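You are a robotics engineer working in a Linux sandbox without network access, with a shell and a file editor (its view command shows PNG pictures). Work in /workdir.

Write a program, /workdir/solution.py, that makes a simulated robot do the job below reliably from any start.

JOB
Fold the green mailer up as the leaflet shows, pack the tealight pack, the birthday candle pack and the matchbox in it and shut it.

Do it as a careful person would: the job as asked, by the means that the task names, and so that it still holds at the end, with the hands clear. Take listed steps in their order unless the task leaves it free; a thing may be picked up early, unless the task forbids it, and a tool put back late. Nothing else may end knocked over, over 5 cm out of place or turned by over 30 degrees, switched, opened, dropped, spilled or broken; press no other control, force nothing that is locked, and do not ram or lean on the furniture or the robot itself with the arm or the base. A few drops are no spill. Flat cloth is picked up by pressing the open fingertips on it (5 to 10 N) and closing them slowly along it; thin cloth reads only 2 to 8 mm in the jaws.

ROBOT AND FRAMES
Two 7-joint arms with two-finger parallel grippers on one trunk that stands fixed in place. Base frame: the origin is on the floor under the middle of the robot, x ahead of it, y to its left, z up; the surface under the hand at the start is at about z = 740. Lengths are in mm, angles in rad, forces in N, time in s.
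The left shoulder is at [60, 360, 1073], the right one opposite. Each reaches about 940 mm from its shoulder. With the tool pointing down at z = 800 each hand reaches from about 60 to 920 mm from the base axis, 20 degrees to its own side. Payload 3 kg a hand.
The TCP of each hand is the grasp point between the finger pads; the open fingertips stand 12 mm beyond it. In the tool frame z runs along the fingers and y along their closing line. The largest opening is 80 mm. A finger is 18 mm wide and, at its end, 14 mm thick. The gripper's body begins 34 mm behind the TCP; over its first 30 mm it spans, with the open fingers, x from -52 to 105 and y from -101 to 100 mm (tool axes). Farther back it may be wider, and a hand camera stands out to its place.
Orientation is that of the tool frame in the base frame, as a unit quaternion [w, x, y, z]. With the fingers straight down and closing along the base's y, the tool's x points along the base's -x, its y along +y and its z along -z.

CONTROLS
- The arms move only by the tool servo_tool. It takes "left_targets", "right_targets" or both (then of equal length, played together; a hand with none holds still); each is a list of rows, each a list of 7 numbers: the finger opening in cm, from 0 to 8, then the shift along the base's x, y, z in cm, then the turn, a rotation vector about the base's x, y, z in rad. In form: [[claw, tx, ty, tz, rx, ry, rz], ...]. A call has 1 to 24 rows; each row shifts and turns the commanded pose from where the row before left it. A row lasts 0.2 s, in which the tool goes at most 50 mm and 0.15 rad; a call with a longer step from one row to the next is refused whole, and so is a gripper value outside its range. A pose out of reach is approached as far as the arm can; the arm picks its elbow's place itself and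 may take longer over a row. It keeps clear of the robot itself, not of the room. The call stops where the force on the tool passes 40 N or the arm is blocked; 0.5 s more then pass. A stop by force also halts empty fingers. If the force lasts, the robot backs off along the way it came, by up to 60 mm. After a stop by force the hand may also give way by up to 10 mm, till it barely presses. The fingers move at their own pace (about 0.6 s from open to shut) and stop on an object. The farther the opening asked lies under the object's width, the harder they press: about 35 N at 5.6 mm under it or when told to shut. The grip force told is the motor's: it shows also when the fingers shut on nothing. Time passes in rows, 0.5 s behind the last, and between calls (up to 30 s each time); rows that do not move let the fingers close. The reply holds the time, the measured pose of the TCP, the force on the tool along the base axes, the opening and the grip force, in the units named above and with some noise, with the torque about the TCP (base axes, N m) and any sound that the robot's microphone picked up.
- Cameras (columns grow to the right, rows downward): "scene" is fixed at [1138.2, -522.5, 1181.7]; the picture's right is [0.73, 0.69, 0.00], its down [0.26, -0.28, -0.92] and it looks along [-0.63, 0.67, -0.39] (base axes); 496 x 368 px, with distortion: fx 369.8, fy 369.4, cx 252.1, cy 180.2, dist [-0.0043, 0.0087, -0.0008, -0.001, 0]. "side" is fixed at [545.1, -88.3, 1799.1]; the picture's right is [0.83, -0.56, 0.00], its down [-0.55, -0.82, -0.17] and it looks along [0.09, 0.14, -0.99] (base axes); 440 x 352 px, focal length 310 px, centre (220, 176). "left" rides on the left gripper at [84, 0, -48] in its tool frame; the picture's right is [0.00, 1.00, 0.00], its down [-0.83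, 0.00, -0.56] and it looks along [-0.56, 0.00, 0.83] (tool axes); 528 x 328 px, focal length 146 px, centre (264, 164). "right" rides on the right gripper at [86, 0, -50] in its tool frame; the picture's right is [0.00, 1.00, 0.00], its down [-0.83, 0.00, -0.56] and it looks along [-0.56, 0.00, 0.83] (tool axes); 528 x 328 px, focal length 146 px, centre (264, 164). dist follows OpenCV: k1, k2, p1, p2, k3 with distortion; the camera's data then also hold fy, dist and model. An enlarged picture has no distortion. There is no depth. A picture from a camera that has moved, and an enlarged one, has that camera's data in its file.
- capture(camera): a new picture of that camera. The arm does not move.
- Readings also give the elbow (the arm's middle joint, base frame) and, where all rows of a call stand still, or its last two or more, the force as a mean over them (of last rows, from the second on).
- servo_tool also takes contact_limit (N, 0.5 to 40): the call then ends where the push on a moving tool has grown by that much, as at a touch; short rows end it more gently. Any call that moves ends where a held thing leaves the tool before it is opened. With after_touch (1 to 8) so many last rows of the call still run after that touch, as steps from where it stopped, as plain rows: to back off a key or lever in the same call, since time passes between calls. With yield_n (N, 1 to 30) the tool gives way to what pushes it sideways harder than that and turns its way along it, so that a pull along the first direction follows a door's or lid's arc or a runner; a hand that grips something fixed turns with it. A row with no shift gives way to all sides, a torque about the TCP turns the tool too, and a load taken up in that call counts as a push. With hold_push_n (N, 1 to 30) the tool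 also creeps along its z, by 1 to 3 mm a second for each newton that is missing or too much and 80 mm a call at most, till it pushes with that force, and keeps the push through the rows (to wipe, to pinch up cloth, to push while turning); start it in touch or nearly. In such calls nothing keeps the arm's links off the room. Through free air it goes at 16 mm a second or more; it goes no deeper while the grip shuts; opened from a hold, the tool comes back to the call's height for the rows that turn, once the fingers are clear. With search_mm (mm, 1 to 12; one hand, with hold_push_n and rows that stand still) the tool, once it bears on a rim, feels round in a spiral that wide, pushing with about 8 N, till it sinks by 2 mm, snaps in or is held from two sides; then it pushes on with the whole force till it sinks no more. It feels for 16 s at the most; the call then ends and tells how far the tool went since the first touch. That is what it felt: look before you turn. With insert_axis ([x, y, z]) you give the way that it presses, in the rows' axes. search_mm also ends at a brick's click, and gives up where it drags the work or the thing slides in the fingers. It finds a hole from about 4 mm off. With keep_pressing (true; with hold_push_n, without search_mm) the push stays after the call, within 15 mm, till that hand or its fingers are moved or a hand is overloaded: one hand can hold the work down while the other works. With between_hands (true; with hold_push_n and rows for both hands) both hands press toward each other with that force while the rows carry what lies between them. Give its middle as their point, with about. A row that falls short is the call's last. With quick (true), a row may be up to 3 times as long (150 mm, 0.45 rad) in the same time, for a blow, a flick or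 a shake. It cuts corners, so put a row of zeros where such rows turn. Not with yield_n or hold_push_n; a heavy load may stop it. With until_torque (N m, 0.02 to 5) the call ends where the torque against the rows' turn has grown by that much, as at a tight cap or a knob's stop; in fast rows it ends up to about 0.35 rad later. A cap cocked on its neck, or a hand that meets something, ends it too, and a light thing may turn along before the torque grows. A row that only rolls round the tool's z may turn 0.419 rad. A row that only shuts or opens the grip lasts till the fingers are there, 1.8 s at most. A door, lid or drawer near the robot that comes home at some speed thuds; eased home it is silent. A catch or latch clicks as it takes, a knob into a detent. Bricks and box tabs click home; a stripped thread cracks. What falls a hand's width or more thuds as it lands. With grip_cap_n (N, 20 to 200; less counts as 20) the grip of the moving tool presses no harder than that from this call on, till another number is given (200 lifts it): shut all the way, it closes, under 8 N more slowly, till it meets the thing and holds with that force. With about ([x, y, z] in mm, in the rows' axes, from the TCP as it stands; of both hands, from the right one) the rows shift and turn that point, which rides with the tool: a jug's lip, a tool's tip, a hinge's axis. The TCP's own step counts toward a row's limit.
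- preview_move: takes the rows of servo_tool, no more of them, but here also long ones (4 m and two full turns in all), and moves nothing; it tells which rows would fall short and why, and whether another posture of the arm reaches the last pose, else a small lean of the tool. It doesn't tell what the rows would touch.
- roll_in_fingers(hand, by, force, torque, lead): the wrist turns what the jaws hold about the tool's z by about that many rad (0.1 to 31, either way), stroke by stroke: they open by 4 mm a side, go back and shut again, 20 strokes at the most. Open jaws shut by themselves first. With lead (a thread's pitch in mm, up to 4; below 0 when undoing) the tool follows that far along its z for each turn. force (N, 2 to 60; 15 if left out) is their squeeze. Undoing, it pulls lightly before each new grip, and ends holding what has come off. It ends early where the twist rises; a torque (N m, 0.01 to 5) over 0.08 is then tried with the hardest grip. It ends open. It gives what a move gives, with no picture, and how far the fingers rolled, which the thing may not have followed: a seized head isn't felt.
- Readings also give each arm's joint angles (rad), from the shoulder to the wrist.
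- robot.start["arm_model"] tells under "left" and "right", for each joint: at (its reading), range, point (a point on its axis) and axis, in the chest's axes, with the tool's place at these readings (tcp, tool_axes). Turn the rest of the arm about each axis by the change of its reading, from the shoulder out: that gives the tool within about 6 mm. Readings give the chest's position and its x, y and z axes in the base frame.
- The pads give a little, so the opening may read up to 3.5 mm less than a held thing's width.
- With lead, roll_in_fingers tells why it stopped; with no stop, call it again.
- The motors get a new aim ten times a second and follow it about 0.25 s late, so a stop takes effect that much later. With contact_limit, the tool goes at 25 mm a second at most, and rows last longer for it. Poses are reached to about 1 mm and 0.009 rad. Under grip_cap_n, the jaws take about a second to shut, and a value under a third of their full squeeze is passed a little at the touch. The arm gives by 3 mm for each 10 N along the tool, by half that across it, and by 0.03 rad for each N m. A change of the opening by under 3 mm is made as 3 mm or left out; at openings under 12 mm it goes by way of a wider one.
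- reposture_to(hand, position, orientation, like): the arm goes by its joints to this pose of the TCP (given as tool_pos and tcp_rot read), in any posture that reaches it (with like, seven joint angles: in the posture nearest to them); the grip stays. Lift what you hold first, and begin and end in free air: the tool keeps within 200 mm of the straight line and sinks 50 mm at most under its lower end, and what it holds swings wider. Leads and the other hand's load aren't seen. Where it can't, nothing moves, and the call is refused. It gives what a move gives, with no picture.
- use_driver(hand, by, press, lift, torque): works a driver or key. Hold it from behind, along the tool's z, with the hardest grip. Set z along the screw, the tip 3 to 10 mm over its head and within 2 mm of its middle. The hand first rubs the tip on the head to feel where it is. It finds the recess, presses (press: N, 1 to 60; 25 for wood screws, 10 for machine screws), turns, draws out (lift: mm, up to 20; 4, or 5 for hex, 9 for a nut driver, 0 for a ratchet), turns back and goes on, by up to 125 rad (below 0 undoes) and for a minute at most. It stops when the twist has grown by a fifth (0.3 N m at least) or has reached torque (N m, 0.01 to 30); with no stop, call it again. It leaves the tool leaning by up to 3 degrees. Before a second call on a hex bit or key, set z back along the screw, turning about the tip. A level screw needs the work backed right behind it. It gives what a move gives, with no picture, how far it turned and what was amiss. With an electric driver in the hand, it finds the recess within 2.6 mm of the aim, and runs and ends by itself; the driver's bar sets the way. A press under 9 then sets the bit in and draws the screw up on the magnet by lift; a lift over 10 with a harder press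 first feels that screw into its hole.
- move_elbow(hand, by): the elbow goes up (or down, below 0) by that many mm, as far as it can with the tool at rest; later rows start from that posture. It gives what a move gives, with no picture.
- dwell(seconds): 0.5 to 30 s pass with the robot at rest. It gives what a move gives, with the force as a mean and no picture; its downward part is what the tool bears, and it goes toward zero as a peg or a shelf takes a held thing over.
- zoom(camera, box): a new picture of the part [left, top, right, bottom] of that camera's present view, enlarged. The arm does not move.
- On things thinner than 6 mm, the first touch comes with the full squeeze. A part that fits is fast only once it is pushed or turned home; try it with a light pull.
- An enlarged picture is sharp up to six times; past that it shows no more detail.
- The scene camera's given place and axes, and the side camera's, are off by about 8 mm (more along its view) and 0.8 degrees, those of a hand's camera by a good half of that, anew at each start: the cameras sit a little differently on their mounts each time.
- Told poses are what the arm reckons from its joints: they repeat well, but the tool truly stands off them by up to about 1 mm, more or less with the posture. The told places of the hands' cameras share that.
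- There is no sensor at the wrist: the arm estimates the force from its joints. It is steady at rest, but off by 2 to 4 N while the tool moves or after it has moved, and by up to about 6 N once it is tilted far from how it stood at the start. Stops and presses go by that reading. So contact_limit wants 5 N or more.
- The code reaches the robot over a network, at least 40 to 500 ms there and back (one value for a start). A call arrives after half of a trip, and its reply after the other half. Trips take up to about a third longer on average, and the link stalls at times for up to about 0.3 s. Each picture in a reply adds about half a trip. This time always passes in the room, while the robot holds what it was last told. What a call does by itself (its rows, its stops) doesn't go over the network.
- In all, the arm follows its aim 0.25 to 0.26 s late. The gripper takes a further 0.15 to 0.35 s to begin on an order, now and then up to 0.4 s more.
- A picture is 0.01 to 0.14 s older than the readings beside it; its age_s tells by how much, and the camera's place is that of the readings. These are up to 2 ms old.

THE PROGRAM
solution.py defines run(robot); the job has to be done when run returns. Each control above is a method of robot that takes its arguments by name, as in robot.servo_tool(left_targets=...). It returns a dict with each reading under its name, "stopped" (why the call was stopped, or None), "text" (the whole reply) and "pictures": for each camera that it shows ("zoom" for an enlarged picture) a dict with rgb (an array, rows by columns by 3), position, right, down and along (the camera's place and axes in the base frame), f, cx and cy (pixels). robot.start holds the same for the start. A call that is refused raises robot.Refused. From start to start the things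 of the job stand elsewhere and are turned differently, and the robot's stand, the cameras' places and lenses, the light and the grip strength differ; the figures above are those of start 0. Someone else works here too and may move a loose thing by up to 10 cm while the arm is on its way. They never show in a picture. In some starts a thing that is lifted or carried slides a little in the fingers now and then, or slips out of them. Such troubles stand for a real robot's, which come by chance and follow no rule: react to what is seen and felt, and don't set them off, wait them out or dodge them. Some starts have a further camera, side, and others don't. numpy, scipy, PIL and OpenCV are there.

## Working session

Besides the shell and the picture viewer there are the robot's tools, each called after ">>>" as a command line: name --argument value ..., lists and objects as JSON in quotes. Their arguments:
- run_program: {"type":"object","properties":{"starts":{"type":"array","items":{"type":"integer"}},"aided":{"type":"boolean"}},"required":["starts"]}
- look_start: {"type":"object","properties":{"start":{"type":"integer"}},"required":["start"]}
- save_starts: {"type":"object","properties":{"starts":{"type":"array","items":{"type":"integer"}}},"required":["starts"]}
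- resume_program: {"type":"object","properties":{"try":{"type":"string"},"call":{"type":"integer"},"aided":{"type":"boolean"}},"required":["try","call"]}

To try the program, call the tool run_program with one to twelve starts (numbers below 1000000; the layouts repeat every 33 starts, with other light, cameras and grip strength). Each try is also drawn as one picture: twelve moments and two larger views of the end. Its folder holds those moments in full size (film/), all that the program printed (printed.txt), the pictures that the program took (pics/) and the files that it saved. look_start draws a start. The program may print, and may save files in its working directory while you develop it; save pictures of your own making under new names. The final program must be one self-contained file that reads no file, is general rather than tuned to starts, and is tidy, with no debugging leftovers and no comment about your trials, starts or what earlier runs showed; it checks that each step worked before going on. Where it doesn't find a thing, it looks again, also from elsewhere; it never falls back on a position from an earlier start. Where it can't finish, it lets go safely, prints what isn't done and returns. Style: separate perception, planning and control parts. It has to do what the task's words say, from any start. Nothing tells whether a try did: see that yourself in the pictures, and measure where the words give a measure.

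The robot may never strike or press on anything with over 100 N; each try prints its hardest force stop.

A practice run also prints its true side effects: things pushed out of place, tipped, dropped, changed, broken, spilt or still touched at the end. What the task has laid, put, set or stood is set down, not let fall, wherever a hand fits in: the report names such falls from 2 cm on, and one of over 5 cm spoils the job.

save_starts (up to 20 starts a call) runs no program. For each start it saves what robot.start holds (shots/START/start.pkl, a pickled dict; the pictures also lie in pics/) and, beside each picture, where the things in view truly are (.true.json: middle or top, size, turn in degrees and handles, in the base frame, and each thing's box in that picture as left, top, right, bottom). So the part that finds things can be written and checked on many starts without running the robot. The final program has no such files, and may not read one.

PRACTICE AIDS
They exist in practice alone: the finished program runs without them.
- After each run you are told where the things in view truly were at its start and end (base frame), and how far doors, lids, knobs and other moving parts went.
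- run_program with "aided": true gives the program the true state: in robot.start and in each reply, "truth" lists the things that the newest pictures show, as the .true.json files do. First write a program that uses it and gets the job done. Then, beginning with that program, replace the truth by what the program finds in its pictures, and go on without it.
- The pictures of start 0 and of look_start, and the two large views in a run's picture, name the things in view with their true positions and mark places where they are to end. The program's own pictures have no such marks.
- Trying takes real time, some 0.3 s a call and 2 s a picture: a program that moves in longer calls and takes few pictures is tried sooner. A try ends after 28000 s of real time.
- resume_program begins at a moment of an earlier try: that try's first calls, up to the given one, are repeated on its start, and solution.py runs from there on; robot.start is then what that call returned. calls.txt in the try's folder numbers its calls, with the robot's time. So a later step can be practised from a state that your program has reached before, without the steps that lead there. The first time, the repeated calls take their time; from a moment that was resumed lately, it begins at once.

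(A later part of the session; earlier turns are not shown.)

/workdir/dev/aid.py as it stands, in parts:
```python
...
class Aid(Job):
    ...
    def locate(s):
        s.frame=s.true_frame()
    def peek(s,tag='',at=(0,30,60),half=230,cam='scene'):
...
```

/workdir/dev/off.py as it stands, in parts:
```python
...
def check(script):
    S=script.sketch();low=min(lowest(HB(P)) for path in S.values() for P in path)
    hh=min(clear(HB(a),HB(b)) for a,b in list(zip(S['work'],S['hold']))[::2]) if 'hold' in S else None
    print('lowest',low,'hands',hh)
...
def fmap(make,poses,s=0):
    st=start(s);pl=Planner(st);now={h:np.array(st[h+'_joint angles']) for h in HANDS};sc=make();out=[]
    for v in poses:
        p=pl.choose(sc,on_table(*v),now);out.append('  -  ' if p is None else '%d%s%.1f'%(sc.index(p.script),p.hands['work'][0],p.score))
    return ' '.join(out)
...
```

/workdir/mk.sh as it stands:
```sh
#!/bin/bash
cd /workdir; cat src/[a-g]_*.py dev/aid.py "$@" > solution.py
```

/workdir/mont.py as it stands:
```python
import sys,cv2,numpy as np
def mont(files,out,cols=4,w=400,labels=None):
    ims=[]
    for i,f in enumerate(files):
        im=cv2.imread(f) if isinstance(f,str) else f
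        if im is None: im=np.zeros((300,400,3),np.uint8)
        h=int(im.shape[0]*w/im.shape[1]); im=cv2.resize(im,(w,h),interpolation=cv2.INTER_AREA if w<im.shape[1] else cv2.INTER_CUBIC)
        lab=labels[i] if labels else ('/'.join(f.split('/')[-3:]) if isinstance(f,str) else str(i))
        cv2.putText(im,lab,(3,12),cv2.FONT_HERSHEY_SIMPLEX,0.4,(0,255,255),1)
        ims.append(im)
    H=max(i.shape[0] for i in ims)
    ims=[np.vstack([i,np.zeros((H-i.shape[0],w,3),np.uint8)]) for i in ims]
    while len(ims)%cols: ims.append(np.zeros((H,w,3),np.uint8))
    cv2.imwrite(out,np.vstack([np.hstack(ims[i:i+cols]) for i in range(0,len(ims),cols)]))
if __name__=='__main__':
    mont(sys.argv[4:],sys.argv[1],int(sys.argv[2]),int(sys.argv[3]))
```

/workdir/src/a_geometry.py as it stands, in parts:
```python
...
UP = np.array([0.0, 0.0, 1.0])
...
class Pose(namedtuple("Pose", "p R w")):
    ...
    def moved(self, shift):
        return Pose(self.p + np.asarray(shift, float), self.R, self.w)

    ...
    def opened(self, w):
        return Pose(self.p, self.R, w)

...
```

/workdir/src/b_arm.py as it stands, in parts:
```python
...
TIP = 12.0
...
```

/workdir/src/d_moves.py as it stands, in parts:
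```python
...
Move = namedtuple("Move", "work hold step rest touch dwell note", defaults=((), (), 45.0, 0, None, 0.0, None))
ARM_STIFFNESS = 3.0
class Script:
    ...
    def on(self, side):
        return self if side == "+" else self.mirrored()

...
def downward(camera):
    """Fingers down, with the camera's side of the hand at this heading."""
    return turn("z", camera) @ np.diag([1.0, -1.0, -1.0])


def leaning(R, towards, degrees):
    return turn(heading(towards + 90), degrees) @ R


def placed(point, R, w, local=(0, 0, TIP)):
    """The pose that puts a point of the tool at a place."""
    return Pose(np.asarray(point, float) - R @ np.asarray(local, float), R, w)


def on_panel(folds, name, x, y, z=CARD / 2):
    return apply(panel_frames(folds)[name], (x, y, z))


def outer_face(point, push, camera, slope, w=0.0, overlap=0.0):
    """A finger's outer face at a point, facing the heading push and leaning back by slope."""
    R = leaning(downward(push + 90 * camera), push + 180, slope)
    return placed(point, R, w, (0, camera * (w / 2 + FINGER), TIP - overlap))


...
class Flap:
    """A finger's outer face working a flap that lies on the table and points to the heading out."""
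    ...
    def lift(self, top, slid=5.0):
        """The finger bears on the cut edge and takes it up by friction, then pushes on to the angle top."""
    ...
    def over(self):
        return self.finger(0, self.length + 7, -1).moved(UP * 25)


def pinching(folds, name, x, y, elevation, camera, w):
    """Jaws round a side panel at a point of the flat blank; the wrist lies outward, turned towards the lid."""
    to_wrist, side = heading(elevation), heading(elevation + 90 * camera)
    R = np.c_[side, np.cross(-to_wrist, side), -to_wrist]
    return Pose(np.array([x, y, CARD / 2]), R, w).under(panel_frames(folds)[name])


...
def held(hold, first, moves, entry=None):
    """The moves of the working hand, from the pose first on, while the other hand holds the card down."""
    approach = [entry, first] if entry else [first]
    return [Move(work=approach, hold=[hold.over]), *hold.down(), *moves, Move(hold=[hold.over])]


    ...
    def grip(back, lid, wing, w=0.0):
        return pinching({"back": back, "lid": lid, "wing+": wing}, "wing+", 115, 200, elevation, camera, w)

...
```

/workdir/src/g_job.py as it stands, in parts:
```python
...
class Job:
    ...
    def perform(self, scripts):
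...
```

```bash
cd /workdir && cat src/d_moves.py src/e_planner.py
```

```text
# ------------------------------------------ planning: the moves of each step
# A step is a script for a working hand and a holding hand, written in the
# mailer frame for the side of positive x and mirrored for the other.

Move = namedtuple("Move", "work hold step rest touch dwell note", defaults=((), (), 45.0, 0, None, 0.0, None))
ARM_STIFFNESS = 3.0


class Script:
    def __init__(self, moves, states, penalty=0.0):
        self.moves, self.states, self.penalty = moves, states, penalty

    def mirrored(self):
        moves = [m._replace(work=[p.mirrored() for p in m.work], hold=[p.mirrored() for p in m.hold]) for m in self.moves]
        return Script(moves, [{other_side(k): v for k, v in folds.items()} for folds in self.states], self.penalty)

    def on(self, side):
        return self if side == "+" else self.mirrored()

    def card_points(self):
        return np.vstack([mailer_points(folds)[::3] for folds in self.states])

    def sketch(self):
        """Both hands' poses in step with each other, from cruising height down and up again."""
        paths = {role: [getattr(self.moves[0], role)[0]] for role in ("work", "hold") if getattr(self.moves[0], role)}
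        for move in self.moves:
            for i in range(max(len(move.work), len(move.hold))):
                for role, path in paths.items():
                    poses = getattr(move, role)
                    path.append(poses[min(i, len(poses) - 1)] if poses else path[-1])
        return {role: [cruising(path[0])] + path[1:] + [cruising(path[-1])] for role, path in paths.items()}


def spaced(first, last, step):
    return np.linspace(first, last, math.ceil(abs(last - first) / step) + 1)


def downward(camera):
    """Fingers down, with the camera's side of the hand at this heading."""
    return turn("z", camera) @ np.diag([1.0, -1.0, -1.0])


def leaning(R, towards, degrees):
    return turn(heading(towards + 90), degrees) @ R


def placed(point, R, w, local=(0, 0, TIP)):
    """The pose that puts a point of the tool at a place."""
    return Pose(np.asarray(point, float) - R @ np.asarray(local, float), R, w)


def on_panel(folds, name, x, y, z=CARD / 2):
    return apply(panel_frames(folds)[name], (x, y, z))


def outer_face(point, push, camera, slope, w=0.0, overlap=0.0):
    """A finger's outer face at a point, facing the heading push and leaning back by slope."""
    R = leaning(downward(push + 90 * camera), push + 180, slope)
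    return placed(point, R, w, (0, camera * (w / 2 + FINGER), TIP - overlap))


def poking(point, push, R):
    """The shut fingertips behind a point of a panel that they push along its normal push."""
    local = R.T @ push
    return placed(point - push * (9 * abs(local[0]) + FINGER * abs(local[1])), R, 0.0)


class Press:
    """Both open fingertips pressing card on the table; the wrist leans to the heading towards."""

    def __init__(self, x, y, towards, lean=38.0, newtons=14.0, w=80.0):
        R = leaning(downward(towards + 180), towards, lean)
        self.touching = placed((x, y, CARD - 0.8), R, w, (-9 if lean > 0 else 9, 0, TIP))
        self.over = self.touching.moved(UP * 25)
        self.newtons = newtons

    def down(self):
        return [Move(hold=[self.touching.moved(UP * 5)], step=12),
                Move(hold=[self.touching.moved(-UP * self.newtons / ARM_STIFFNESS)], step=1.5)]


class Flap:
    """A finger's outer face working a flap that lies on the table and points to the heading out."""

    def __init__(self, x, y, out, length, camera):
        self.hinge, self.out, self.length, self.camera = np.array([x, y, 0.0]), out, length, camera

    def finger(self, angle, radius, slope, feed=0.0, overlap=0.0):
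        c, s = cos_sin(angle)
        point = self.hinge + heading(self.out) * (radius * c + CARD / 2 * s - feed) + UP * (CARD / 2 * (1 - c) + radius * s)
        return outer_face(point, self.out + 180, self.camera, slope, 80.0, overlap)

    def at(self, angle, slid=5.0):
        """The finger pushing the flap, once that is off the table."""
        if angle >= 90:
            return self.finger(angle, self.length - 11, 0, slid)
        return self.finger(angle, self.length, ramp(angle, (10, 0), (42, 6), (60, 10), (90, 0)), slid,
                           ramp(angle, (10, 6), (20, 11)))

    def lift(self, top, slid=5.0):
        """The finger bears on the cut edge and takes it up by friction, then pushes on to the angle top."""
        apart = self.finger(0, self.length + 7, -1)
        arc = [self.finger(a, self.length - ramp(a, (0, 4), (42, 3)), ramp(a, (0, -1), (6, 0), (42, 6)),
                           ramp(a, (0, 0), (6, 3), (42, 7))) for a in range(0, 43, 2)]
        onward = [self.finger(a, self.length, ramp(a, (42, 6), (60, 10), (90, 0)), ramp(a, (42, 9), (75, slid)),
                              ramp(a, (42, 2), (85, 11))) if a < 90 else self.at(a, slid)
                  for a in spaced(50, top, 10)]
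        return [Move(work=[apart.moved(UP * 6)], step=12),
                Move(work=[apart, self.finger(0, self.length + 1, -1), self.finger(0, self.length - 2, -1)] + arc, step=3.5,
                     note="caught"),
                Move(work=onward, step=10)]

    def over(self):
        return self.finger(0, self.length + 7, -1).moved(UP * 25)


def pinching(folds, name, x, y, elevation, camera, w):
    """Jaws round a side panel at a point of the flat blank; the wrist lies outward, turned towards the lid."""
    to_wrist, side = heading(elevation), heading(elevation + 90 * camera)
    R = np.c_[side, np.cross(-to_wrist, side), -to_wrist]
    return Pose(np.array([x, y, CARD / 2]), R, w).under(panel_frames(folds)[name])


def flap_holder(x=-195.0):
    """Holds the blank by the flat side flap of negative x, clear of the walls and the lid."""
    return Press(x, 0, 180, 30, 16)


def base_holder(x):
    """Holds the box by its base, close behind the front wall."""
    return Press(x, -25, 90, -10, 16)


def held(hold, first, moves, entry=None):
    """The moves of the working hand, from the pose first on, while the other hand holds the card down."""
    approach = [entry, first] if entry else [first]
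    return [Move(work=approach, hold=[hold.over]), *hold.down(), *moves, Move(hold=[hold.over])]


def fold_front():
    """Lifts the front wall and bends it far over, so that it springs back to upright."""
    scripts = []
    for y, lean in ((125, 30), (150, 15)):
        for side, camera in itertools.product("+-", (1, -1)):
            wall = Flap(28, -59, 270, 64.4, camera)
            moves = wall.lift(147)
            moves[-1] = moves[-1]._replace(dwell=7.0, note="pushed")
            moves.append(Move(work=[wall.at(a) for a in (130, 110, 90, 65)] + [wall.at(65).moved((0, -12, 15))], step=14))
            scripts.append(Script(held(Press(28, y, 90, lean), wall.over(), moves), [{"front": 90}]).on(side))
    return scripts


def stand_wing(side):
    """Lifts a wing of the lid off the table, to serve as a handle for the back wall."""
    scripts = []
    for hold in (Press(-50, 185, 225, 38), Press(-60, 200, 180, 38), Press(-50, 170, 270, 38)):
        for camera in (1, -1):
            wing = Flap(77, 202, 0, 53.8, camera)
            moves = wing.lift(125)
            moves[-1] = moves[-1]._replace(note="pushed")
            moves.append(Move(work=[wing.at(90), wing.at(50), wing.at(50).moved((12, 0, 10))], step=12))
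            scripts.append(Script(held(hold, wing.over(), moves), [{"front": 85, "wing+": 90}]).on(side))
    return scripts


def fold_back(side):
    """Swings the back wall far over by the lid's wing; the lid is bent back, so that it stays out of the way."""
    def grip(back, lid, wing, w=0.0):
        return pinching({"back": back, "lid": lid, "wing+": wing}, "wing+", 115, 200, elevation, camera, w)

    def swung(back):
        lid = ramp(back, (0, 0), (30, -5), (105, -26), (155, -42))
        return grip(back, lid, ramp(back, (0, 74), (40, 60), (100, 30)))

    scripts = []
    hold = base_holder(-32)
    for elevation, camera in ((30, -1), (15, -1), (15, 1)):
        moves = [Move(work=[grip(0, 0, 72, 50).backed(45)], hold=[hold.over]), *hold.down(),
                 Move(work=[grip(0, 0, 72, 50)], step=12), Move(work=[swung(0)], rest=5, note="gripped"),
                 Move(work=[swung(back) for back in spaced(0, 116, 8)], step=12, note="upright"),
                 Move(work=[swung(118)], rest=1),
                 Move(hold=[hold.over, hold.over.moved((0, 0, 50)), hold.over.moved((-40, -70, 110))], step=25, note="left"),
                 Move(work=[swung(back) for back in spaced(122, 152, 6)], step=8, dwell=7.0, note="pushed"),
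                 Move(work=[grip(back, ramp(back, (90, -15), (155, -42)), 30) for back in spaced(145, 90, 10)], step=12),
                 Move(work=[grip(90, -15, 30, 50)], rest=4), Move(work=[grip(90, -15, 30, 50).backed(50)], step=15)]
        scripts.append(Script(moves, [{"front": 85}]).on(side))
    return scripts


EAR_POKES = {  # by the ear's angle: the heading of the wrist and its lean
    "front": ((0, -30, 35), (90, -30, 35), (125, -28, 28)),
    "back": ((0, -5, 41), (20, -5, 40), (40, -5, 35), (60, -15, 25), (80, -38, 15), (100, -48, 15), (125, -68, 15)),
}


def fold_ear(wall, side, folds):
    """Turns an ear of an upright wall in, and far enough for it to stay in. The fingertips keep to one
    spot on the ear, for any sliding would tip the wall."""
    name, sign = wall + "_ear+", 1 if wall == "back" else -1

    def poke(ear):
        towards, lean = (np.interp(ear, *np.array(EAR_POKES[wall]).T[[0, k]]) for k in (1, 2))
        T = panel_frames({wall: ramp(ear, (10, folds[wall]), (70, 87)), name: ear})[name]
        return poking(apply(T, (132.5, sign * 91, 0)), T[:3, 2], leaning(downward(towards), towards, lean))

    behind = poke(0).moved((2, 14 * sign, 0))
    moves = [Move(work=[behind], step=20), Move(work=[poke(ear) for ear in spaced(0, 126, 9)], step=9, dwell=6.0, note="pushed"),
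             Move(work=[poke(ear) for ear in (110, 90, 70, 58)] + [poke(58).backed(40)], step=14)]
    states = [{"front": 85, "back": 82, "lid": -12}]
    return [Script(held(flap_holder(x), behind.moved((35, 0, 35)), moves), states).on(side) for x in (-170, -205)]
# --------------------------------------------------------- planning: the arms

CRUISE = 300.0
JOINT_STRIDE = np.array([0.9, 0.9, 1.2, 0.9, 1.6, 1.4, 2.8])
Plan = namedtuple("Plan", "script hands postures score")


def lowest_point(pose):
    return (apply(rigid(pose.R, pose.p), HAND_BALLS[:, :3])[:, 2] - HAND_BALLS[:, 3]).min()


def cruising(pose):
    """The pose lifted, in the mailer frame, over all that stands on the table."""
    return pose.moved(UP * max(0.0, CRUISE - lowest_point(pose)))


class Planner:
    """Chooses among the variants of a step, and finds the hands, postures and routes for it."""

    def __init__(self, start):
        self.arms = {hand: Arm(start, hand) for hand in HANDS}
        self.obstacles = np.zeros((0, 3))
        self.parks = {hand: self.park_postures(hand) for hand in HANDS}

    def park_postures(self, hand):
        arm = self.arms[hand]
        outward = -arm.sign * arm.axis[0][2]
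        return [np.array([outward * swing, lean, 0, elbow, 0, math.pi - elbow - lean, -0.8])
                for swing, lean, elbow in ((0.35, -0.6, 2.2), (0.0, -0.9, 2.2), (0.9, -0.4, 2.0))]

    def tracks(self, hand, path, card):
        """The joint paths on which this arm can follow the poses, best first, with their scores."""
        arm = self.arms[hand]
        q = arm.postures(path[len(path) // 2])
        for pose in path[len(path) // 2::-1]:
            if len(q):
                q, reached = arm.solve(q, pose, 4)
                q = q[reached]
        history = np.zeros((len(q), 0, 7))
        for pose in path:
            if len(q):
                q, reached = arm.solve(q, pose, 4)
                keep = reached & (arm.freedom(q) > 0.06)
                q, history = q[keep], np.concatenate([history, q[:, None]], 1)[keep]
        if not len(q):
            return None
        balls = arm.balls(history[:, ::2].reshape(-1, 7)).reshape(len(q), -1, len(arm.link), 3)
        links = (arm.link >= 2) & (arm.link < 6)
        room = np.minimum((balls[:, :, links, 2] - arm.radius[links]).min((1, 2)) - TABLE_Z - 20,
                          arm.own_gap(balls).min(1) + 15)
        room = np.minimum(room, gap(balls[:, :, links], arm.radius[links], card, np.zeros(len(card))).min(1) + 10)
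        if len(self.obstacles):
            moving = arm.link >= 2
            room = np.minimum(room, gap(balls[:, :, moving], arm.radius[moving], self.obstacles,
                                        np.zeros(len(self.obstacles))).min(1))
        speed = np.abs(np.diff(history, axis=1)).max((1, 2))
        score = np.minimum.reduce([arm.freedom(history).min(1) / 0.3, room / 30, (0.9 - speed) / 0.5])
        order = np.argsort(-score)[:12]
        return history[order], balls[order], score[order]

    def assess(self, script, frame, hands, now):
        """The best plan for a script with this hand for each role, or None."""
        paths = subdivide({role: [pose.under(frame) for pose in path] for role, path in script.sketch().items()}, 60, 0.25)
        card = apply(frame, script.card_points())
        found = {}
        for role, path in paths.items():
            found[role] = self.tracks(hands[role], [script.sketch()[role][0].under(frame)] + path, card)
            if found[role] is None:
                return None
        roles = list(found)
        score = found[roles[0]][2]
        effort = [np.abs(found[role][0][:, 0] - now[hands[role]]).max(1) + np.abs(found[role][0][:, 0, 2]) for role in roles]
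        if len(roles) == 2:
            a, b = (found[role] for role in roles)
            arm_a, arm_b = (self.arms[hands[role]] for role in roles)
            apart = np.array([self.arms_gap(arm_a, one, arm_b, b[1]).min(1) for one in a[1]])
            score = np.minimum(np.minimum(score[:, None], b[2]), apart / 30)
            effort = [effort[0][:, None] + effort[1]]
        merit = np.minimum(score, 1.0) + 0.05 * np.minimum(score, 2.0) - 0.015 * effort[0]
        best = np.unravel_index(np.argmax(merit), merit.shape)
        postures = {hands[role]: found[role][0][i] for role, i in zip(roles, best)}
        return Plan(script, hands, postures, float(merit[best]) - script.penalty)

    @staticmethod
    def arms_gap(arm_a, balls_a, arm_b, balls_b):
        """Least distance of the arms; the scripts themselves keep the two grippers apart."""
        links_a, links_b = arm_a.link < 6, arm_b.link < 6
        return np.minimum(gap(balls_a[..., links_a, :], arm_a.radius[links_a], balls_b, arm_b.radius),
                          gap(balls_a, arm_a.radius, balls_b[..., links_b, :], arm_b.radius[links_b]))

    def choose(self, scripts, frame, now, enough=0.9):
        """The best plan among the scripts and both ways of sharing the roles."""
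        best = None
        for script in scripts:
            for order in (HANDS, HANDS[::-1]):
                plan = self.assess(script, frame, dict(zip(("work", "hold"), order)), now)
                if plan and (best is None or plan.score > best.score):
                    best = plan
            if best and best.score > enough:
                break
        return best if best and best.score + best.script.penalty > 0.0 else None

    def hop(self, hand, origin, target, other_q):
        """Postures that lead from one to another over all that is on the table and past the other arm, or None."""
        arm, other = self.arms[hand], self.arms[HANDS[hand == "left"]]
        moving = arm.link >= 3

        def heights(balls):
            return (balls[:, moving, 2] - arm.radius[moving]).min(1) - TABLE_Z

        if np.abs(target - origin).max() < 0.02:
            return []
        stops = np.linspace(origin, target, math.ceil((np.abs(target - origin) / JOINT_STRIDE).max()) + 1)
        if len(stops) == 2 and heights(arm.balls(stops.mean(0)))[0] < CRUISE - 20:
            stops = np.linspace(origin, target, 3)
        for i, lack in list(enumerate(CRUISE + 20 - heights(arm.balls(stops))))[1:-1]:
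            if lack > 0:
                stops[i] = arm.solve(stops[i:i + 1], arm.pose(stops[i]).moved(UP * lack), 5)[0][0]
        balls = arm.balls(np.vstack([np.linspace(a, b, 10) for a, b in zip(stops, stops[1:])]))
        checks = ((heights(balls), CRUISE - 25), (gap(balls, arm.radius, other.balls(other_q), other.radius), 30),
                  (arm.own_gap(balls), 0))
        free = all(values.min() > min(wanted, values[0] - 3, values[-1] - 3) for values, wanted in checks)
        return list(stops[1:]) if free and arm.freedom(stops[1:]).min() > 0.02 else None

    def route(self, now, goal):
        """Joint moves, one arm at a time, from the postures now to the goal's."""
        stops = {hand: [now[hand], goal[hand]] + self.parks[hand] for hand in HANDS}
        ways = {(0, 0): []}
        queue = [(0, 0)]
        for state in queue:
            if (1, 1) in ways:
                return ways[1, 1]
            for k, hand in enumerate(HANDS):
                other_q = stops[HANDS[1 - k]][state[1 - k]]
                for i, q in enumerate(stops[hand]):
                    after = (i, state[1]) if k == 0 else (state[0], i)
                    if after in ways or not self.apart(hand, q, other_q, after == (1, 1)):
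                        continue
                    hop = self.hop(hand, stops[hand][state[k]], q, other_q)
                    if hop is not None:
                        ways[after] = ways[state] + [(hand, q) for q in hop]
                        queue.append(after)
        raise Failure("no free way for the arms")

    def apart(self, hand, q, other_q, planned):
        arm, other = self.arms[hand], self.arms[HANDS[hand == "left"]]
        return planned or gap(arm.balls(q), arm.radius, other.balls(other_q), other.radius)[0] > 30

    def clear_of(self, hand, plan, now):
        """A resting posture for the arm that has no part in a plan."""
        arm, busy = self.arms[hand], HANDS[hand == "left"]
        balls = self.arms[busy].balls(plan.postures[busy])
        choices = [now[hand]] + self.parks[hand]
        gaps = [gap(balls, self.arms[busy].radius, arm.balls(q), arm.radius).min() for q in choices]
        return choices[int(np.argmax(np.minimum(gaps, 80)))]
```

```bash
cd /workdir && cat src/f_control.py src/g_job.py dev/aid.py dev/off.py dev/x3.py last.sh dev/util.py
```

```text
# ------------------------------------------------------------------ control

ROWS_PER_CALL = 24
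ROW_TURN = 0.14


class Control:
    """Turns paths of poses into the robot's calls and keeps track of the hands' aims."""

    def __init__(self, robot):
        self.robot = robot
        self.readings = robot.start
        self.aim = {hand: self.measured(hand) for hand in HANDS}

    def measured(self, hand):
        w, x, y, z = self.readings[hand + "_tcp_rot"]
        return Pose(np.array(self.readings[hand + "_tool_pos"], float),
                    Rotation.from_quat([x, y, z, w]).as_matrix(), float(self.readings[hand + "_width"]))

    def joints(self):
        return {hand: np.array(self.readings[hand + "_joint angles"], float) for hand in HANDS}

    def force(self, hand):
        return np.array(self.readings[hand + "_ft_force"], float)

    def call(self, name, **arguments):
        try:
            reply = getattr(self.robot, name)(**arguments)
        except self.robot.Refused as refusal:
            raise Failure(f"{name} was refused: {refusal}") from refusal
        if "left_tool_pos" in reply:
            self.readings = reply
        return reply

    def resync(self, hands):
        for hand in hands:
            self.aim[hand] = self.measured(hand).opened(self.aim[hand].w)

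    def follow(self, paths, step=45.0, rest=0, **options):
        """Plays paths of poses. Returns True where it ended early, at a touch that was asked for."""
        steps = subdivide({hand: [self.aim[hand]] + list(path) for hand, path in paths.items()}, step, ROW_TURN)
        steps = {hand: path + path[-1:] * rest for hand, path in steps.items()}
        for first in range(0, len(next(iter(steps.values()))), ROWS_PER_CALL):
            rows = {}
            for hand, path in steps.items():
                rows[hand + "_targets"] = []
                for pose in path[first:first + ROWS_PER_CALL]:
                    vector = Rotation.from_matrix(pose.R @ self.aim[hand].R.T).as_rotvec()
                    row = [pose.w / 10, *(pose.p - self.aim[hand].p) / 10, *vector]
                    rows[hand + "_targets"].append([float(v) for v in row])
                    self.aim[hand] = pose
            stopped = self.call("servo_tool", **rows, **options)["stopped"]
            if stopped and "as much as was asked" in stopped:
                self.resync(paths)
                return True
            if stopped:
                self.resync(HANDS)
                raise Failure("a move was stopped: " + stopped)
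        for hand in paths:
            if self.measured(hand).steps_to(self.aim[hand], 16, 0.1) > 1:
                self.resync([hand])
                raise Failure(f"the {hand} hand fell short of its aim")
        return False

    def dwell(self, seconds):
        self.call("dwell", seconds=seconds)

    def go_by_joints(self, hand, pose, q):
        x, y, z, w = Rotation.from_matrix(pose.R).as_quat()
        reply = self.call("reposture_to", hand=hand, position=pose.p.tolist(),
                          orientation=[float(v) for v in (w, x, y, z)], like=q.tolist())
        self.resync([hand])
        if reply["stopped"]:
            raise Failure("a change of posture was stopped: " + reply["stopped"])

    def picture(self, camera, box=None):
        if box is None:
            return self.call("capture", camera=camera)["pictures"][camera]
        return self.call("zoom", camera=camera, box=[int(v) for v in box])["pictures"]["zoom"]


# ------------------------------------------------------------------ the job

class Job:
    def __init__(self, robot):
        self.control = Control(robot)
        self.planner = Planner(robot.start)
        self.frame = np.eye(4)

    def travel(self, goal):
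        for hand, q in self.planner.route(self.control.joints(), goal):
            self.control.go_by_joints(hand, self.planner.arms[hand].pose(q), q)

    def perform(self, scripts):
        now = self.control.joints()
        plan = self.planner.choose(scripts, self.frame, now)
        if plan is None:
            raise Failure("the arms cannot reach")
        goal = {hand: plan.postures[hand][0] if hand in plan.postures else self.planner.clear_of(hand, plan, now)
                for hand in HANDS}
        self.travel(goal)
        self.play(plan)

    def play(self, plan):
        sketch = plan.script.sketch()

        def follow(paths, **options):
            paths = {plan.hands[role]: [pose.under(self.frame) for pose in path] for role, path in paths.items() if path}
            return self.control.follow(paths, **options)

        follow({role: path[:1] for role, path in sketch.items()}, rest=2)
        for move in plan.script.moves:
            options = {"contact_limit": move.touch} if move.touch else {}
            follow({"work": move.work, "hold": move.hold}, step=move.step, rest=move.rest, **options)
            if move.dwell:
                self.control.dwell(move.dwell)
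            self.after(plan, move)
        follow({role: path[-1:] for role, path in sketch.items()})

    def after(self, plan, move):
        pass


# ---- dev only
np.set_printoptions(precision=1,suppress=True,linewidth=200)
TN={'back wall':'back','front wall':'front','left back ear':'back_ear-','right back ear':'back_ear+','left front ear':'front_ear-','right front ear':'front_ear+','left outer wall':'outer-','right outer wall':'outer+','left wall top':'top-','right wall top':'top+','left inner wall':'inner-','right inner wall':'inner+','lid':'lid','left lid wing':'wing-','right lid wing':'wing+','tuck flap':'tuck'}
PIV={'back':(0,59),'front':(0,-59),'outer+':(88.3,0),'outer-':(-88.3,0)}
def proj0(pic,P):
    d=np.array(P,float)-np.array(pic['position']);z=d@np.array(pic['along'])
    return np.array([pic['cx']+pic['f']*(d@np.array(pic['right']))/z,pic['cy']+pic['f']*(d@np.array(pic['down']))/z])
class Aid(Job):
    def __init__(s,robot):
        super().__init__(robot);s.T={};s.cams={};s.tfolds={};s.take(robot.start);s.calls=0
        c=s.control.call
        def call(name,**a):
            r=c(name,**a);s.calls+=1;s.take(r)
            if r.get('stopped') and 'as much as' not in r['stopped']: print('STOP',r['stopped'][:100])
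            for line in r['text'].split('\n'):
                if 'sound' in line.lower() or 'click' in line or 'thud' in line: print('   ',line[:150])
            return r
        s.control.call=call
        ch=s.planner.choose
        def choose(scripts,frame,now,**k):
            import time;t=time.time();p=ch(scripts,frame,now,**k)
            print('plan',None if p is None else (scripts.index(p.script),p.hands,round(p.score,2)),'%.1fs'%(time.time()-t));return p
        s.planner.choose=choose
    def take(s,r):
        s.now={t['name'].replace('green mailer ',''):t for t in r.get('truth',[]) or []};s.T.update(s.now)
        for k,t in s.now.items():
            if k in TN: s.tfolds[TN[k]]=t['now']
    def true_frame(s):
        T={}
        for cam in('scene','side'):
            try: s.control.picture(cam);T.update(s.now)
            except Failure: pass
        m=T['green mailer'];A=[(0,0)];B=[m['centre'][:2]];w=[1]
        for k,t in T.items():
            if TN.get(k) in PIV: A.append(PIV[TN[k]]);B.append(t['pivot'][:2])
        A,B=np.array(A,float),np.array(B,float)
        f=lambda v:np.r_[(apply(on_table(*v),at_height(A,0))[:,:2]-B).ravel(),v[2]-m['yaw']]
        v=optimize.least_squares(f,[*m['centre'][:2],m['yaw']]).x
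        return on_table(*v)
    def locate(s):
        s.frame=s.true_frame()
    def peek(s,tag='',at=(0,30,60),half=230,cam='scene'):
        if cam not in s.cams: s.cams[cam]=s.control.picture(cam)
        pic=s.cams[cam];P=apply(s.frame,at);u=proj0(pic,P);k=half*pic['f']/((P-pic['position'])@pic['along']);H,W=pic['rgb'].shape[:2]
        s.control.picture(cam,[max(0,u[0]-k),max(0,u[1]-k*.74),min(W,u[0]+k),min(H,u[1]+k*.74)])
        seen=dict(s.now)
        try: s.control.picture('side');seen.update(s.now)
        except Failure: pass
        s.now=seen
        if 'lid' in seen and 'back wall' not in seen and 'green mailer' in s.T:
            m=s.T['green mailer'];P=apply(np.linalg.inv(on_table(*m['centre'][:2],m['yaw'])),seen['lid']['pivot'])
            s.tfolds['back']=math.degrees(math.atan2(P[2]-1.5,P[1]-59));s.T['back wall']=seen['back wall']={'now':s.tfolds['back']}
        m=s.T['green mailer'];inv=np.linalg.inv(s.frame)
        ab=lambda n:n.replace('front_ear','fe').replace('back_ear','be')
        print('#%d'%s.calls,tag,'|',' '.join('%s=%.0f%s'%(ab(TN[k]),t['now'],'' if k in s.now else '?') for k,t in s.T.items() if k in TN and abs(t['now'])>.5),'| box',apply(inv,m['centre']),'%.0f'%wrap(m['yaw']-yaw_of(s.frame)),m['tilt'],'|',*['%s%s'%(h[0],inv[:3,:3]@s.control.force(h)) for h in HANDS],'w',*[s.control.readings[h+'_width'] for h in HANDS])
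    def after(s,plan,move):
        if move.note: s.peek(move.note)
def run(robot):
    j=Aid(robot)
    try: main(j)
    except Failure as e: print('FAILURE',e);j.peek('failed')
# offline tools
import glob,pickle,json,time
for _f in sorted(glob.glob('/workdir/src/[a-g]_*.py')): exec(compile(open(_f).read(),_f,'exec'))
np.set_printoptions(precision=1,suppress=True,linewidth=200)
rot=turn
_g=open('/workdir/dev/geo.py').read();exec(_g[:_g.index('# panel:')]);exec(_g[_g.index('def draw'):])
def start(s): return pickle.load(open(f'/workdir/shots/{s}/start.pkl','rb'))
def things(s):
    T={}
    for c in('scene','side'): T.update({t['name']:t for t in json.load(open(f'/workdir/shots/{s}/pics/000_{c}.true.json'))['things']})
    return T
def tframe(s):
    m=things(s)['green mailer'];return on_table(*m['centre'][:2],m['yaw'])
def HB(P):
    B=hand_boxes(max(P.w,0));S=np.diag([1.,-1,1])
    for k in('nose','plug'): c,A,h=B[k];B[k+'2']=(S@c,S@A@S,h)
    return place(B,P.R,P.p)
FINE={n:at_height(np.vstack([along_outline(p.outline,3),within_outline(p.outline,5)]),1.5) for n,p in PANELS.items()}
def cardgap(P,folds,skip=()):
    A=HB(P);best={}
    for n,T in panel_frames(folds).items():
        pts=apply(T,FINE[n])
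        for k,b in A.items():
            if k in skip: continue
            d=sd(b,pts).min()-1.5
            if d<best.get(n,(1e9,))[0]: best[n]=(round(float(d),1),k)
    return sorted([(v[0],n,v[1]) for n,v in best.items()])[:3]
def check(script):
    S=script.sketch();low=min(lowest(HB(P)) for path in S.values() for P in path)
    hh=min(clear(HB(a),HB(b)) for a,b in list(zip(S['work'],S['hold']))[::2]) if 'hold' in S else None
    print('lowest',low,'hands',hh)
def survey(make,starts=range(20)):
    out=[];t=time.time()
    for s in starts:
        st=start(s);pl=Planner(st);now={h:np.array(st[h+'_joint angles']) for h in HANDS};sc=make()
        p=pl.choose(sc,tframe(s),now)
        out.append('%d:%s'%(s,'-' if p is None else '%d%s%.1f'%(sc.index(p.script),p.hands['work'][0],p.score)))
    print(' '.join(out),'%.1fs each'%((time.time()-t)/len(out)))
def explain(pl,p,frame):
    card=apply(frame,p.script.card_points());B={}
    for h,H in p.postures.items():
        a=pl.arms[h];b=a.balls(H);B[h]=b;L=(a.link>=2)&(a.link<6)
        print(h,'q0',H[0].round(1).tolist(),'free %.2f'%a.freedom(H).min(),'table %.0f'%((b[:,L,2]-a.radius[L]).min()-740),'own %.0f'%a.own_gap(b).min(),'card %.0f'%gap(b[:,L],a.radius[L],card,np.zeros(len(card))).min(),'speed %.2f'%np.abs(np.diff(H,axis=0)).max())
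    if len(B)==2: print('apart %.0f'%pl.arms_gap(pl.arms['left'],B['left'],pl.arms['right'],B['right']).min(),'score %.2f'%p.score)
def show(make,s,frame=None):
    st=start(s);pl=Planner(st);now={h:np.array(st[h+'_joint angles']) for h in HANDS};frame=tframe(s) if frame is None else frame
    p=pl.choose(make,frame,now)
    if p: explain(pl,p,frame)
    else: print('none')
def why(script,frame,s=0):
    pl=Planner(start(s));sk=script.sketch()
    paths=subdivide({r:[p.under(frame) for p in path] for r,path in sk.items()},60,.25)
    for role,path in paths.items():
        path=[sk[role][0].under(frame)]+path
        for h in HANDS:
            a=pl.arms[h];o=''
            for P in path[::2]:
                q=a.postures(P);o+='.' if not len(q) else str(int(np.clip(a.freedom(q).max()*10,0,9)))
            t=pl.tracks(h,path,apply(frame,script.card_points()))
            print(role,h[0],o,None if t is None else round(t[2][0],2))
def fmap(make,poses,s=0):
    st=start(s);pl=Planner(st);now={h:np.array(st[h+'_joint angles']) for h in HANDS};sc=make();out=[]
    for v in poses:
        p=pl.choose(sc,on_table(*v),now);out.append('  -  ' if p is None else '%d%s%.1f'%(sc.index(p.script),p.hands['work'][0],p.score))
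    return ' '.join(out)
def why2(script,v,order,s=0):
    st=start(s);pl=Planner(st);now={h:np.array(st[h+'_joint angles']) for h in HANDS}
    p=pl.assess(script,on_table(*v),dict(zip(('work','hold'),order)),now)
    if p: explain(pl,p,on_table(*v))
    else: why(script,on_table(*v),s)
def main(j):
    j.locate();j.perform(fold_back('-'));j.peek('back done');j.control.dwell(30);j.peek('waited')
    for wall,side in(('back','+'),('front','+'),('back','-'),('front','-')):
        j.locate();j.perform(fold_ear(wall,side,j.tfolds));j.peek('ear done')
#!/bin/bash
# usage: last.sh cols width [n pics] [run dir]
cd /workdir; d=${4:-$(ls -d runs/* | tail -1)}; echo $d
python3 mont.py /tmp/m.png ${1:-3} ${2:-450} $(ls $d/pics/*zoom.png | tail -${3:-12})
import json,cv2,numpy as np
def load(f):
    j=json.load(open(f.replace('.png','.json')));j['rgb']=cv2.imread(f)[:,:,::-1].copy();return j
def project(pic,P):
    d=np.array(P,float)-np.array(pic['position'])
    z=d@np.array(pic['along'])
    return np.stack([pic['cx']+pic['f']*(d@np.array(pic['right']))/z,pic['cy']+pic['f']*(d@np.array(pic['down']))/z],-1)
def ortho(pic,c,yaw,x0,x1,y0,y1,z,s=2):
    X,Y=np.meshgrid(np.arange(x0,x1,1/s),np.arange(y1,y0,-1/s));a=np.radians(yaw)
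    P=np.stack([c[0]+X*np.cos(a)-Y*np.sin(a),c[1]+X*np.sin(a)+Y*np.cos(a),X*0+z],-1)
    u=project(pic,P).astype(np.float32)-0.5
    return cv2.remap(pic['rgb'],u[...,0],u[...,1],cv2.INTER_CUBIC)
```

```bash
cd /workdir && tail -5 runs/036_start8/calls.txt; tail -12 runs/036_start8/printed.txt; ./last.sh 3 500 3; sed -n 1,60p dev/geo.py; ls start0/pics
```

```text
136 283.6 s capture
137 284.0 s capture
138 284.4 s capture
139 285.0 s zoom
140 285.4 s capture
plan (0, {'work': 'right', 'hold': 'left'}, 0.97) 0.2s
#50 pushed | wing-=48? lid=-9? back=79 be+=121 tuck=-4? be-=-1 front=84 fe+=-1 fe-=-1 | box [ 0.7 -0.3  1. ] -1 0 | l[-1.2 -3.6 19.7] r[-0.7 -1.9  2.2] w 79.4 0.0
#55 ear done | wing-=48 lid=-10 wing+=1 back=72 be+=70 tuck=-4 be-=-1 front=84? fe+=-1 fe-=-1 | box [0. 1. 1.] 0 0 | l[-0.3  0.8 -0.4] r[-0.8 -2.3 -0.1] w 79.7 0.0
plan (0, {'work': 'right', 'hold': 'left'}, 1.06) 0.2s
#68 pushed | wing-=48? lid=-10? wing+=1? back=72 be+=70 tuck=-4? be-=-1 front=88 fe+=128 fe-=-1 top+=1 | box [-1.1  3.4  2. ] 1 0 | l[-0.4 -0.7 16. ] r[ 0.5 -1.6  1.3] w 79.7 0.0
#73 ear done | wing-=48 lid=-10 wing+=1 back=72 be+=70 tuck=-4 be-=-1 front=81? fe+=75 fe-=-1 top+=1? inner+=1? | box [-1.1  3.4  2. ] 1 0 | l[ 0.2 -0.6 -2. ] r[-0.8 -1.1  1.7] w 79.7 0.0
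plan (0, {'work': 'left', 'hold': 'right'}, 0.96) 0.2s
#87 pushed | wing-=48? lid=-10? wing+=1? back=75 be+=70 tuck=-4? be-=117 front=81 fe+=75 fe-=-1 | box [-0.2  0.1  2. ] -0 0 | l[0.2 0.2 0. ] r[-1.5 -4.1 15.3] w 0.0 79.9
#92 ear done | wing-=63 lid=-10 wing+=1 back=73 be+=70 tuck=-4 be-=68 front=81? fe+=75 fe-=-1 | box [0.1 1.  2. ] -0 0 | l[ 1.3  1.3 -1.1] r[-1.7 -0.3 -1.9] w 0.0 79.9
plan None 0.2s
FAILURE the arms cannot reach
#96 failed | wing-=63 lid=-10 wing+=1 back=73 be+=70 tuck=-4 be-=68 front=81? fe+=75 fe-=-1 | box [-0.  0.  2.] 0 0 | l[ 1.3  1.3 -1.1] r[-1.7 -0.3 -1.9] w 0.0 79.9
runs/036_start8
# ---- geometry: hands, arms, blank
def T4(R=np.eye(3),p=(0,0,0)):
    T=np.eye(4);T[:3,:3]=R;T[:3,3]=p;return T
def box(x0,x1,y0,y1,z0,z1,R=np.eye(3)):
    return (R@np.array([(x0+x1)/2,(y0+y1)/2,(z0+z1)/2]),R,np.abs([x1-x0,y1-y0,z1-z0])/2)
def hand_boxes(w):
    h=w/2
    B={'tip+':box(-9,9,h,h+14,-6,12),'tip-':box(-9,9,-h-14,-h,-6,12),
       'fin+':box(-10,10,h+6,h+22,-20,-6),'fin-':box(-10,10,-h-22,-h-6,-20,-6),
       'root+':box(-10,10,h+12,h+26,-34,-20),'root-':box(-10,10,-h-26,-h-12,-34,-20),
       'palm':box(-22,22,-100,100,-55,-34),'palm2':box(-27,27,-103,103,-78,-55),'palm3':box(-32,32,-103,103,-100,-78),
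       'blk':box(-52,-22,-16,16,-82,-35),'plug':box(-12,12,40,104,-126,-100),
       'stalk':box(30,80,-5,5,-100,-62),
       'wrist':box(-42,42,-42,42,-260,-100),'wrist2':box(-42,42,-42,42,-260,-100,rot('z',45)),
       'nose':box(40,90,-30,30,-140,-105,rot('z',225))}
    B['cam']=(np.array([93.5,0,-61.5]),rot('y',-34),np.array([15.,15,15]))
    return B
def place(B,R,p): return {k:(R@c+p,R@A,h) for k,(c,A,h) in B.items()}
def box_pts(b,step=8):
    c,A,h=b;g=[np.linspace(-v,v,max(2,int(2*v/step)+2)) for v in h]
    P=np.stack(np.meshgrid(*g,indexing='ij'),-1).reshape(-1,3)
    P=P[(np.abs(P)>h-1e-6).sum(1)>=2]
    return P@A.T+c
def sd(b,P):
    c,A,h=b;q=np.abs((P-c)@A)-h
def clear(A,B,skip=()):
    best=(1e9,None,None)
    for ka,a in A.items():
        pa=None
        for kb,b in B.items():
            if ka in skip or kb in skip: continue
            if np.linalg.norm(a[0]-b[0])-np.linalg.norm(a[2])-np.linalg.norm(b[2])>best[0]: continue
            if pa is None: pa=box_pts(a)
            d=min(sd(b,pa).min(),sd(a,box_pts(b)).min())
            if d<best[0]: best=(round(float(d),1),ka,kb)
    return best
def lowest(A,skip=('tip+','tip-')):
    return min((round(float(c[2]-np.abs(R[2])@h),1),k) for k,(c,R,h) in A.items() if k not in skip)
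# panel: parent, pivot, axis, rectangle in the flat blank
PAN={'base':(None,None,None,(-88,88,-59,59)),
 'F':('base',(0,-59),(-1,0),(-85,85,-123,-59)),'B':('base',(0,59),(1,0),(-85,85,59,124)),
 'lid':('B',(0,124),(1,0),(-77,77,124,238.6)),'tf':('lid',(0,238.6),(1,0),(-72,72,238.6,297))}
for n,g in(('l',-1),('r',1)):
    PAN[n+'fe']=('F',(85*g,0),(0,-g),(85*g,139*g,-121,-61.5))
    PAN[n+'be']=('B',(85*g,0),(0,-g),(85*g,139*g,61.5,121))
    PAN[n+'o']=('base',(88.3*g,0),(0,-g),(88.3*g,153.2*g,-60.5,60.5))
    PAN[n+'t']=(n+'o',(153.2*g,0),(0,-g),(153.2*g,160*g,-56,56))
    PAN[n+'i']=(n+'t',(160*g,0),(0,-g),(160*g,222*g,-54,54))
    PAN[n+'w']=('lid',(77*g,0),(0,-g),(77*g,128*g,140,225))
def panel_T(ang):
    T={}
    for k,(par,pv,ax,_) in PAN.items():
        if par is None: T[k]=np.eye(4);continue
        R=rot([*ax,0],ang.get(k,0)+1e-9);p=np.array([*pv,1.5]);T[k]=T[par]@T4(R,p-R@p)
    return T
def panel_boxes(ang):
    out={}
    for k,T in panel_T(ang).items():
        c,A,h=box(*PAN[k][3],0,3);out[k]=(T[:3,:3]@c+T[:3,3],T[:3,:3],h)
000_left.json
000_left.png
000_right.json
000_right.png
000_scene.json
000_scene.png
000_side.json
000_side.png
```

View /tmp/m.png

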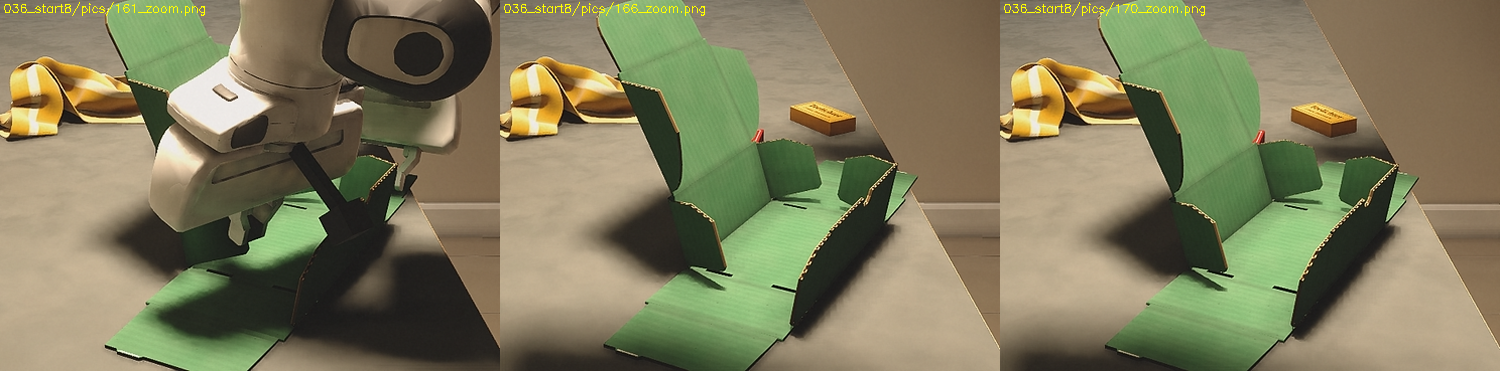

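```bash
cd /workdir && python3 - <<'E'
s=open('src/d_moves.py').read()
s=s.replace('''                Move(hold=[self.touching.moved(-UP * self.newtons / ARM_STIFFNESS)], step=1.5)]

''','''                Move(hold=[self.touching.moved(-UP * self.newtons / ARM_STIFFNESS)], step=1.5)]

    def up(self):
        return [Move(hold=[self.over])]


class FrontGrip:
    """Jaws round the top of the front wall, which they hold upright and press on the table."""

    def __init__(self, front, x, lean, camera, newtons=9.0):
        self.grip = lambda angle, w: pinching({"front": angle}, "front", x, -116, 270 - lean, camera, w)
        self.front, self.newtons = front, newtons
        self.over = self.grip(front, 40).moved(UP * 35)

    def down(self):
        return [Move(hold=[self.grip(self.front, 40)], step=12), Move(hold=[self.grip(self.front, 0)], rest=4),
                Move(hold=[self.grip(90, 0), self.grip(90, 0).moved(-UP * self.newtons / ARM_STIFFNESS)], step=3)]

    def up(self):
        return [Move(hold=[self.grip(90, 0)]), Move(hold=[self.grip(90, 40)], rest=3),
                Move(hold=[self.grip(90, 40).moved(UP * 35)], step=15)]

''')
s=s.replace("*moves, Move(hold=[hold.over])]","*moves, *hold.up()]")
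s+='''

def roll_side(side, folds):
    """Raises a side flap and rolls it over the ears: one finger bends the inner wall over and down, the
    other backs the outer wall, and the jaws then press the tabs home."""
    def pushing(outer, knee, radius, slope, overlap):
        point = on_panel({"outer+": outer, "top+": knee / 2, "inner+": knee / 2}, "inner+", 160 + radius, 0, 0)
        return outer_face(point, 180, camera, slope, 60.0, overlap)

    def astride(z, slope, w):
        R = leaning(downward(180 + 90 * camera), 0, slope)
        return placed((90.3, 0, z), R, w, (0, -camera * w / 2, TIP))

    scripts = []
    camera = 1
    flap = Flap(157, 0, 0, 65, camera, 60.0)
    moves = flap.lift(50)[:2] + [
        Move(work=[pushing(8, 44, 58, 8, 4), pushing(20, 46, 58, 12, 8), pushing(35, 50, 55, 20, 2), pushing(50, 54, 50, 28, 0)],
             step=8, note="raised"),
        Move(work=[pushing(70, 60, 50, 35, 0), pushing(86, 68, 50, 35, 0)], step=8, note="upright"),
        Move(work=[astride(37, 35, 60)], step=6, note="backed"),
        Move(work=[astride(35, 28, 56), astride(32, 20, 52), astride(30, 10, 47), astride(29, 0, 42)], step=4, note="over"),
        Move(work=[astride(29, 0, w) for w in range(38, 13, -4)], rest=2, note="closing"),
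        Move(work=[astride(29, 0, 10).opened(0)], rest=4, note="shut"),
        Move(work=[astride(29, 0, 10).opened(30)], rest=3), Move(work=[astride(75, 0, 10).opened(30)], step=12)]
    for lean, hold_camera in itertools.product((30, 15), (-1, 1)):
        hold = FrontGrip(folds["front"], -60, lean, hold_camera)
        scripts.append(Script(held(hold, flap.over(), moves), [{"front": 85, "back": 82, "lid": -12}]).on(side))
    return scripts
'''
s=s.replace('''    def __init__(self, x, y, out, length, camera):
        self.hinge, self.out, self.length, self.camera = np.array([x, y, 0.0]), out, length, camera
''','''    def __init__(self, x, y, out, length, camera, w=80.0):
        self.hinge, self.out, self.length, self.camera, self.w = np.array([x, y, 0.0]), out, length, camera, w
''').replace("self.camera, slope, 80.0, overlap)","self.camera, slope, self.w, overlap)")
open('src/d_moves.py','w').write(s)
E
cat > /tmp/t.py <<'E'
exec(open('/workdir/dev/off.py').read())
f={'front':81,'back':73}
for s in roll_side('+',f): check(s)
for m in roll_side('+',f)[0].moves:
    if m.work: P=m.work[-1];print(m.note,P.p,P.R[:,0],P.R[:,2],P.w)
print(fmap(lambda:roll_side('+',f),[(541,136,-73),(600,100,-75),(520,0,-90)]))
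print(fmap(lambda:roll_side('-',f),[(541,136,-73),(600,100,-75),(520,0,-90)]))
E
python3 /tmp/t.py
cat > dev/x4.py <<'E'
def main(j):
    j.locate();j.peek('start');j.perform(roll_side('+',j.tfolds));j.peek('done')
E
./mk.sh dev/x4.py
```

```text
lowest (17.9, 'fin+') hands (11.3, 'palm3', 'blk')
lowest (17.9, 'fin+') hands (12.0, 'palm3', 'cam')
lowest (17.9, 'fin+') hands (-8.1, 'palm3', 'nose2')
lowest (17.9, 'fin+') hands (2.0, 'wrist', 'cam')
None [272.8  -0.   37.8] [-0. -1.  0.] [ 0. -0. -1.] 60.0
None [272.8  -0.   18.8] [-0. -1.  0.] [ 0. -0. -1.] 60.0
caught [242.1  -0.   49.2] [-0. -1. -0.] [-0.1  0.  -1. ] 60.0
raised [165.4  -0.   96.7] [-0. -1. -0.] [-0.5  0.  -0.9] 60.0
upright [88.1 -0.  80. ] [-0. -1. -0.] [-0.6  0.  -0.8] 60.0
backed [72.6  0.  64. ] [-0. -1.  0.] [-0.6  0.  -0.8] 60
over [69.3  0.  41. ] [-0. -1.  0.] [ 0.  0. -1.] 42
closing [83.3  0.  41. ] [-0. -1.  0.] [ 0.  0. -1.] 14
shut [85.3  0.  41. ] [-0. -1.  0.] [ 0.  0. -1.] 0
None [85.3  0.  41. ] [-0. -1.  0.] [ 0.  0. -1.] 30
None [85.3  0.  87. ] [-0. -1.  0.] [ 0.  0. -1.] 30
0r1.0 0r1.0 0r1.0
0l1.0 0l1.0 0l1.0
```

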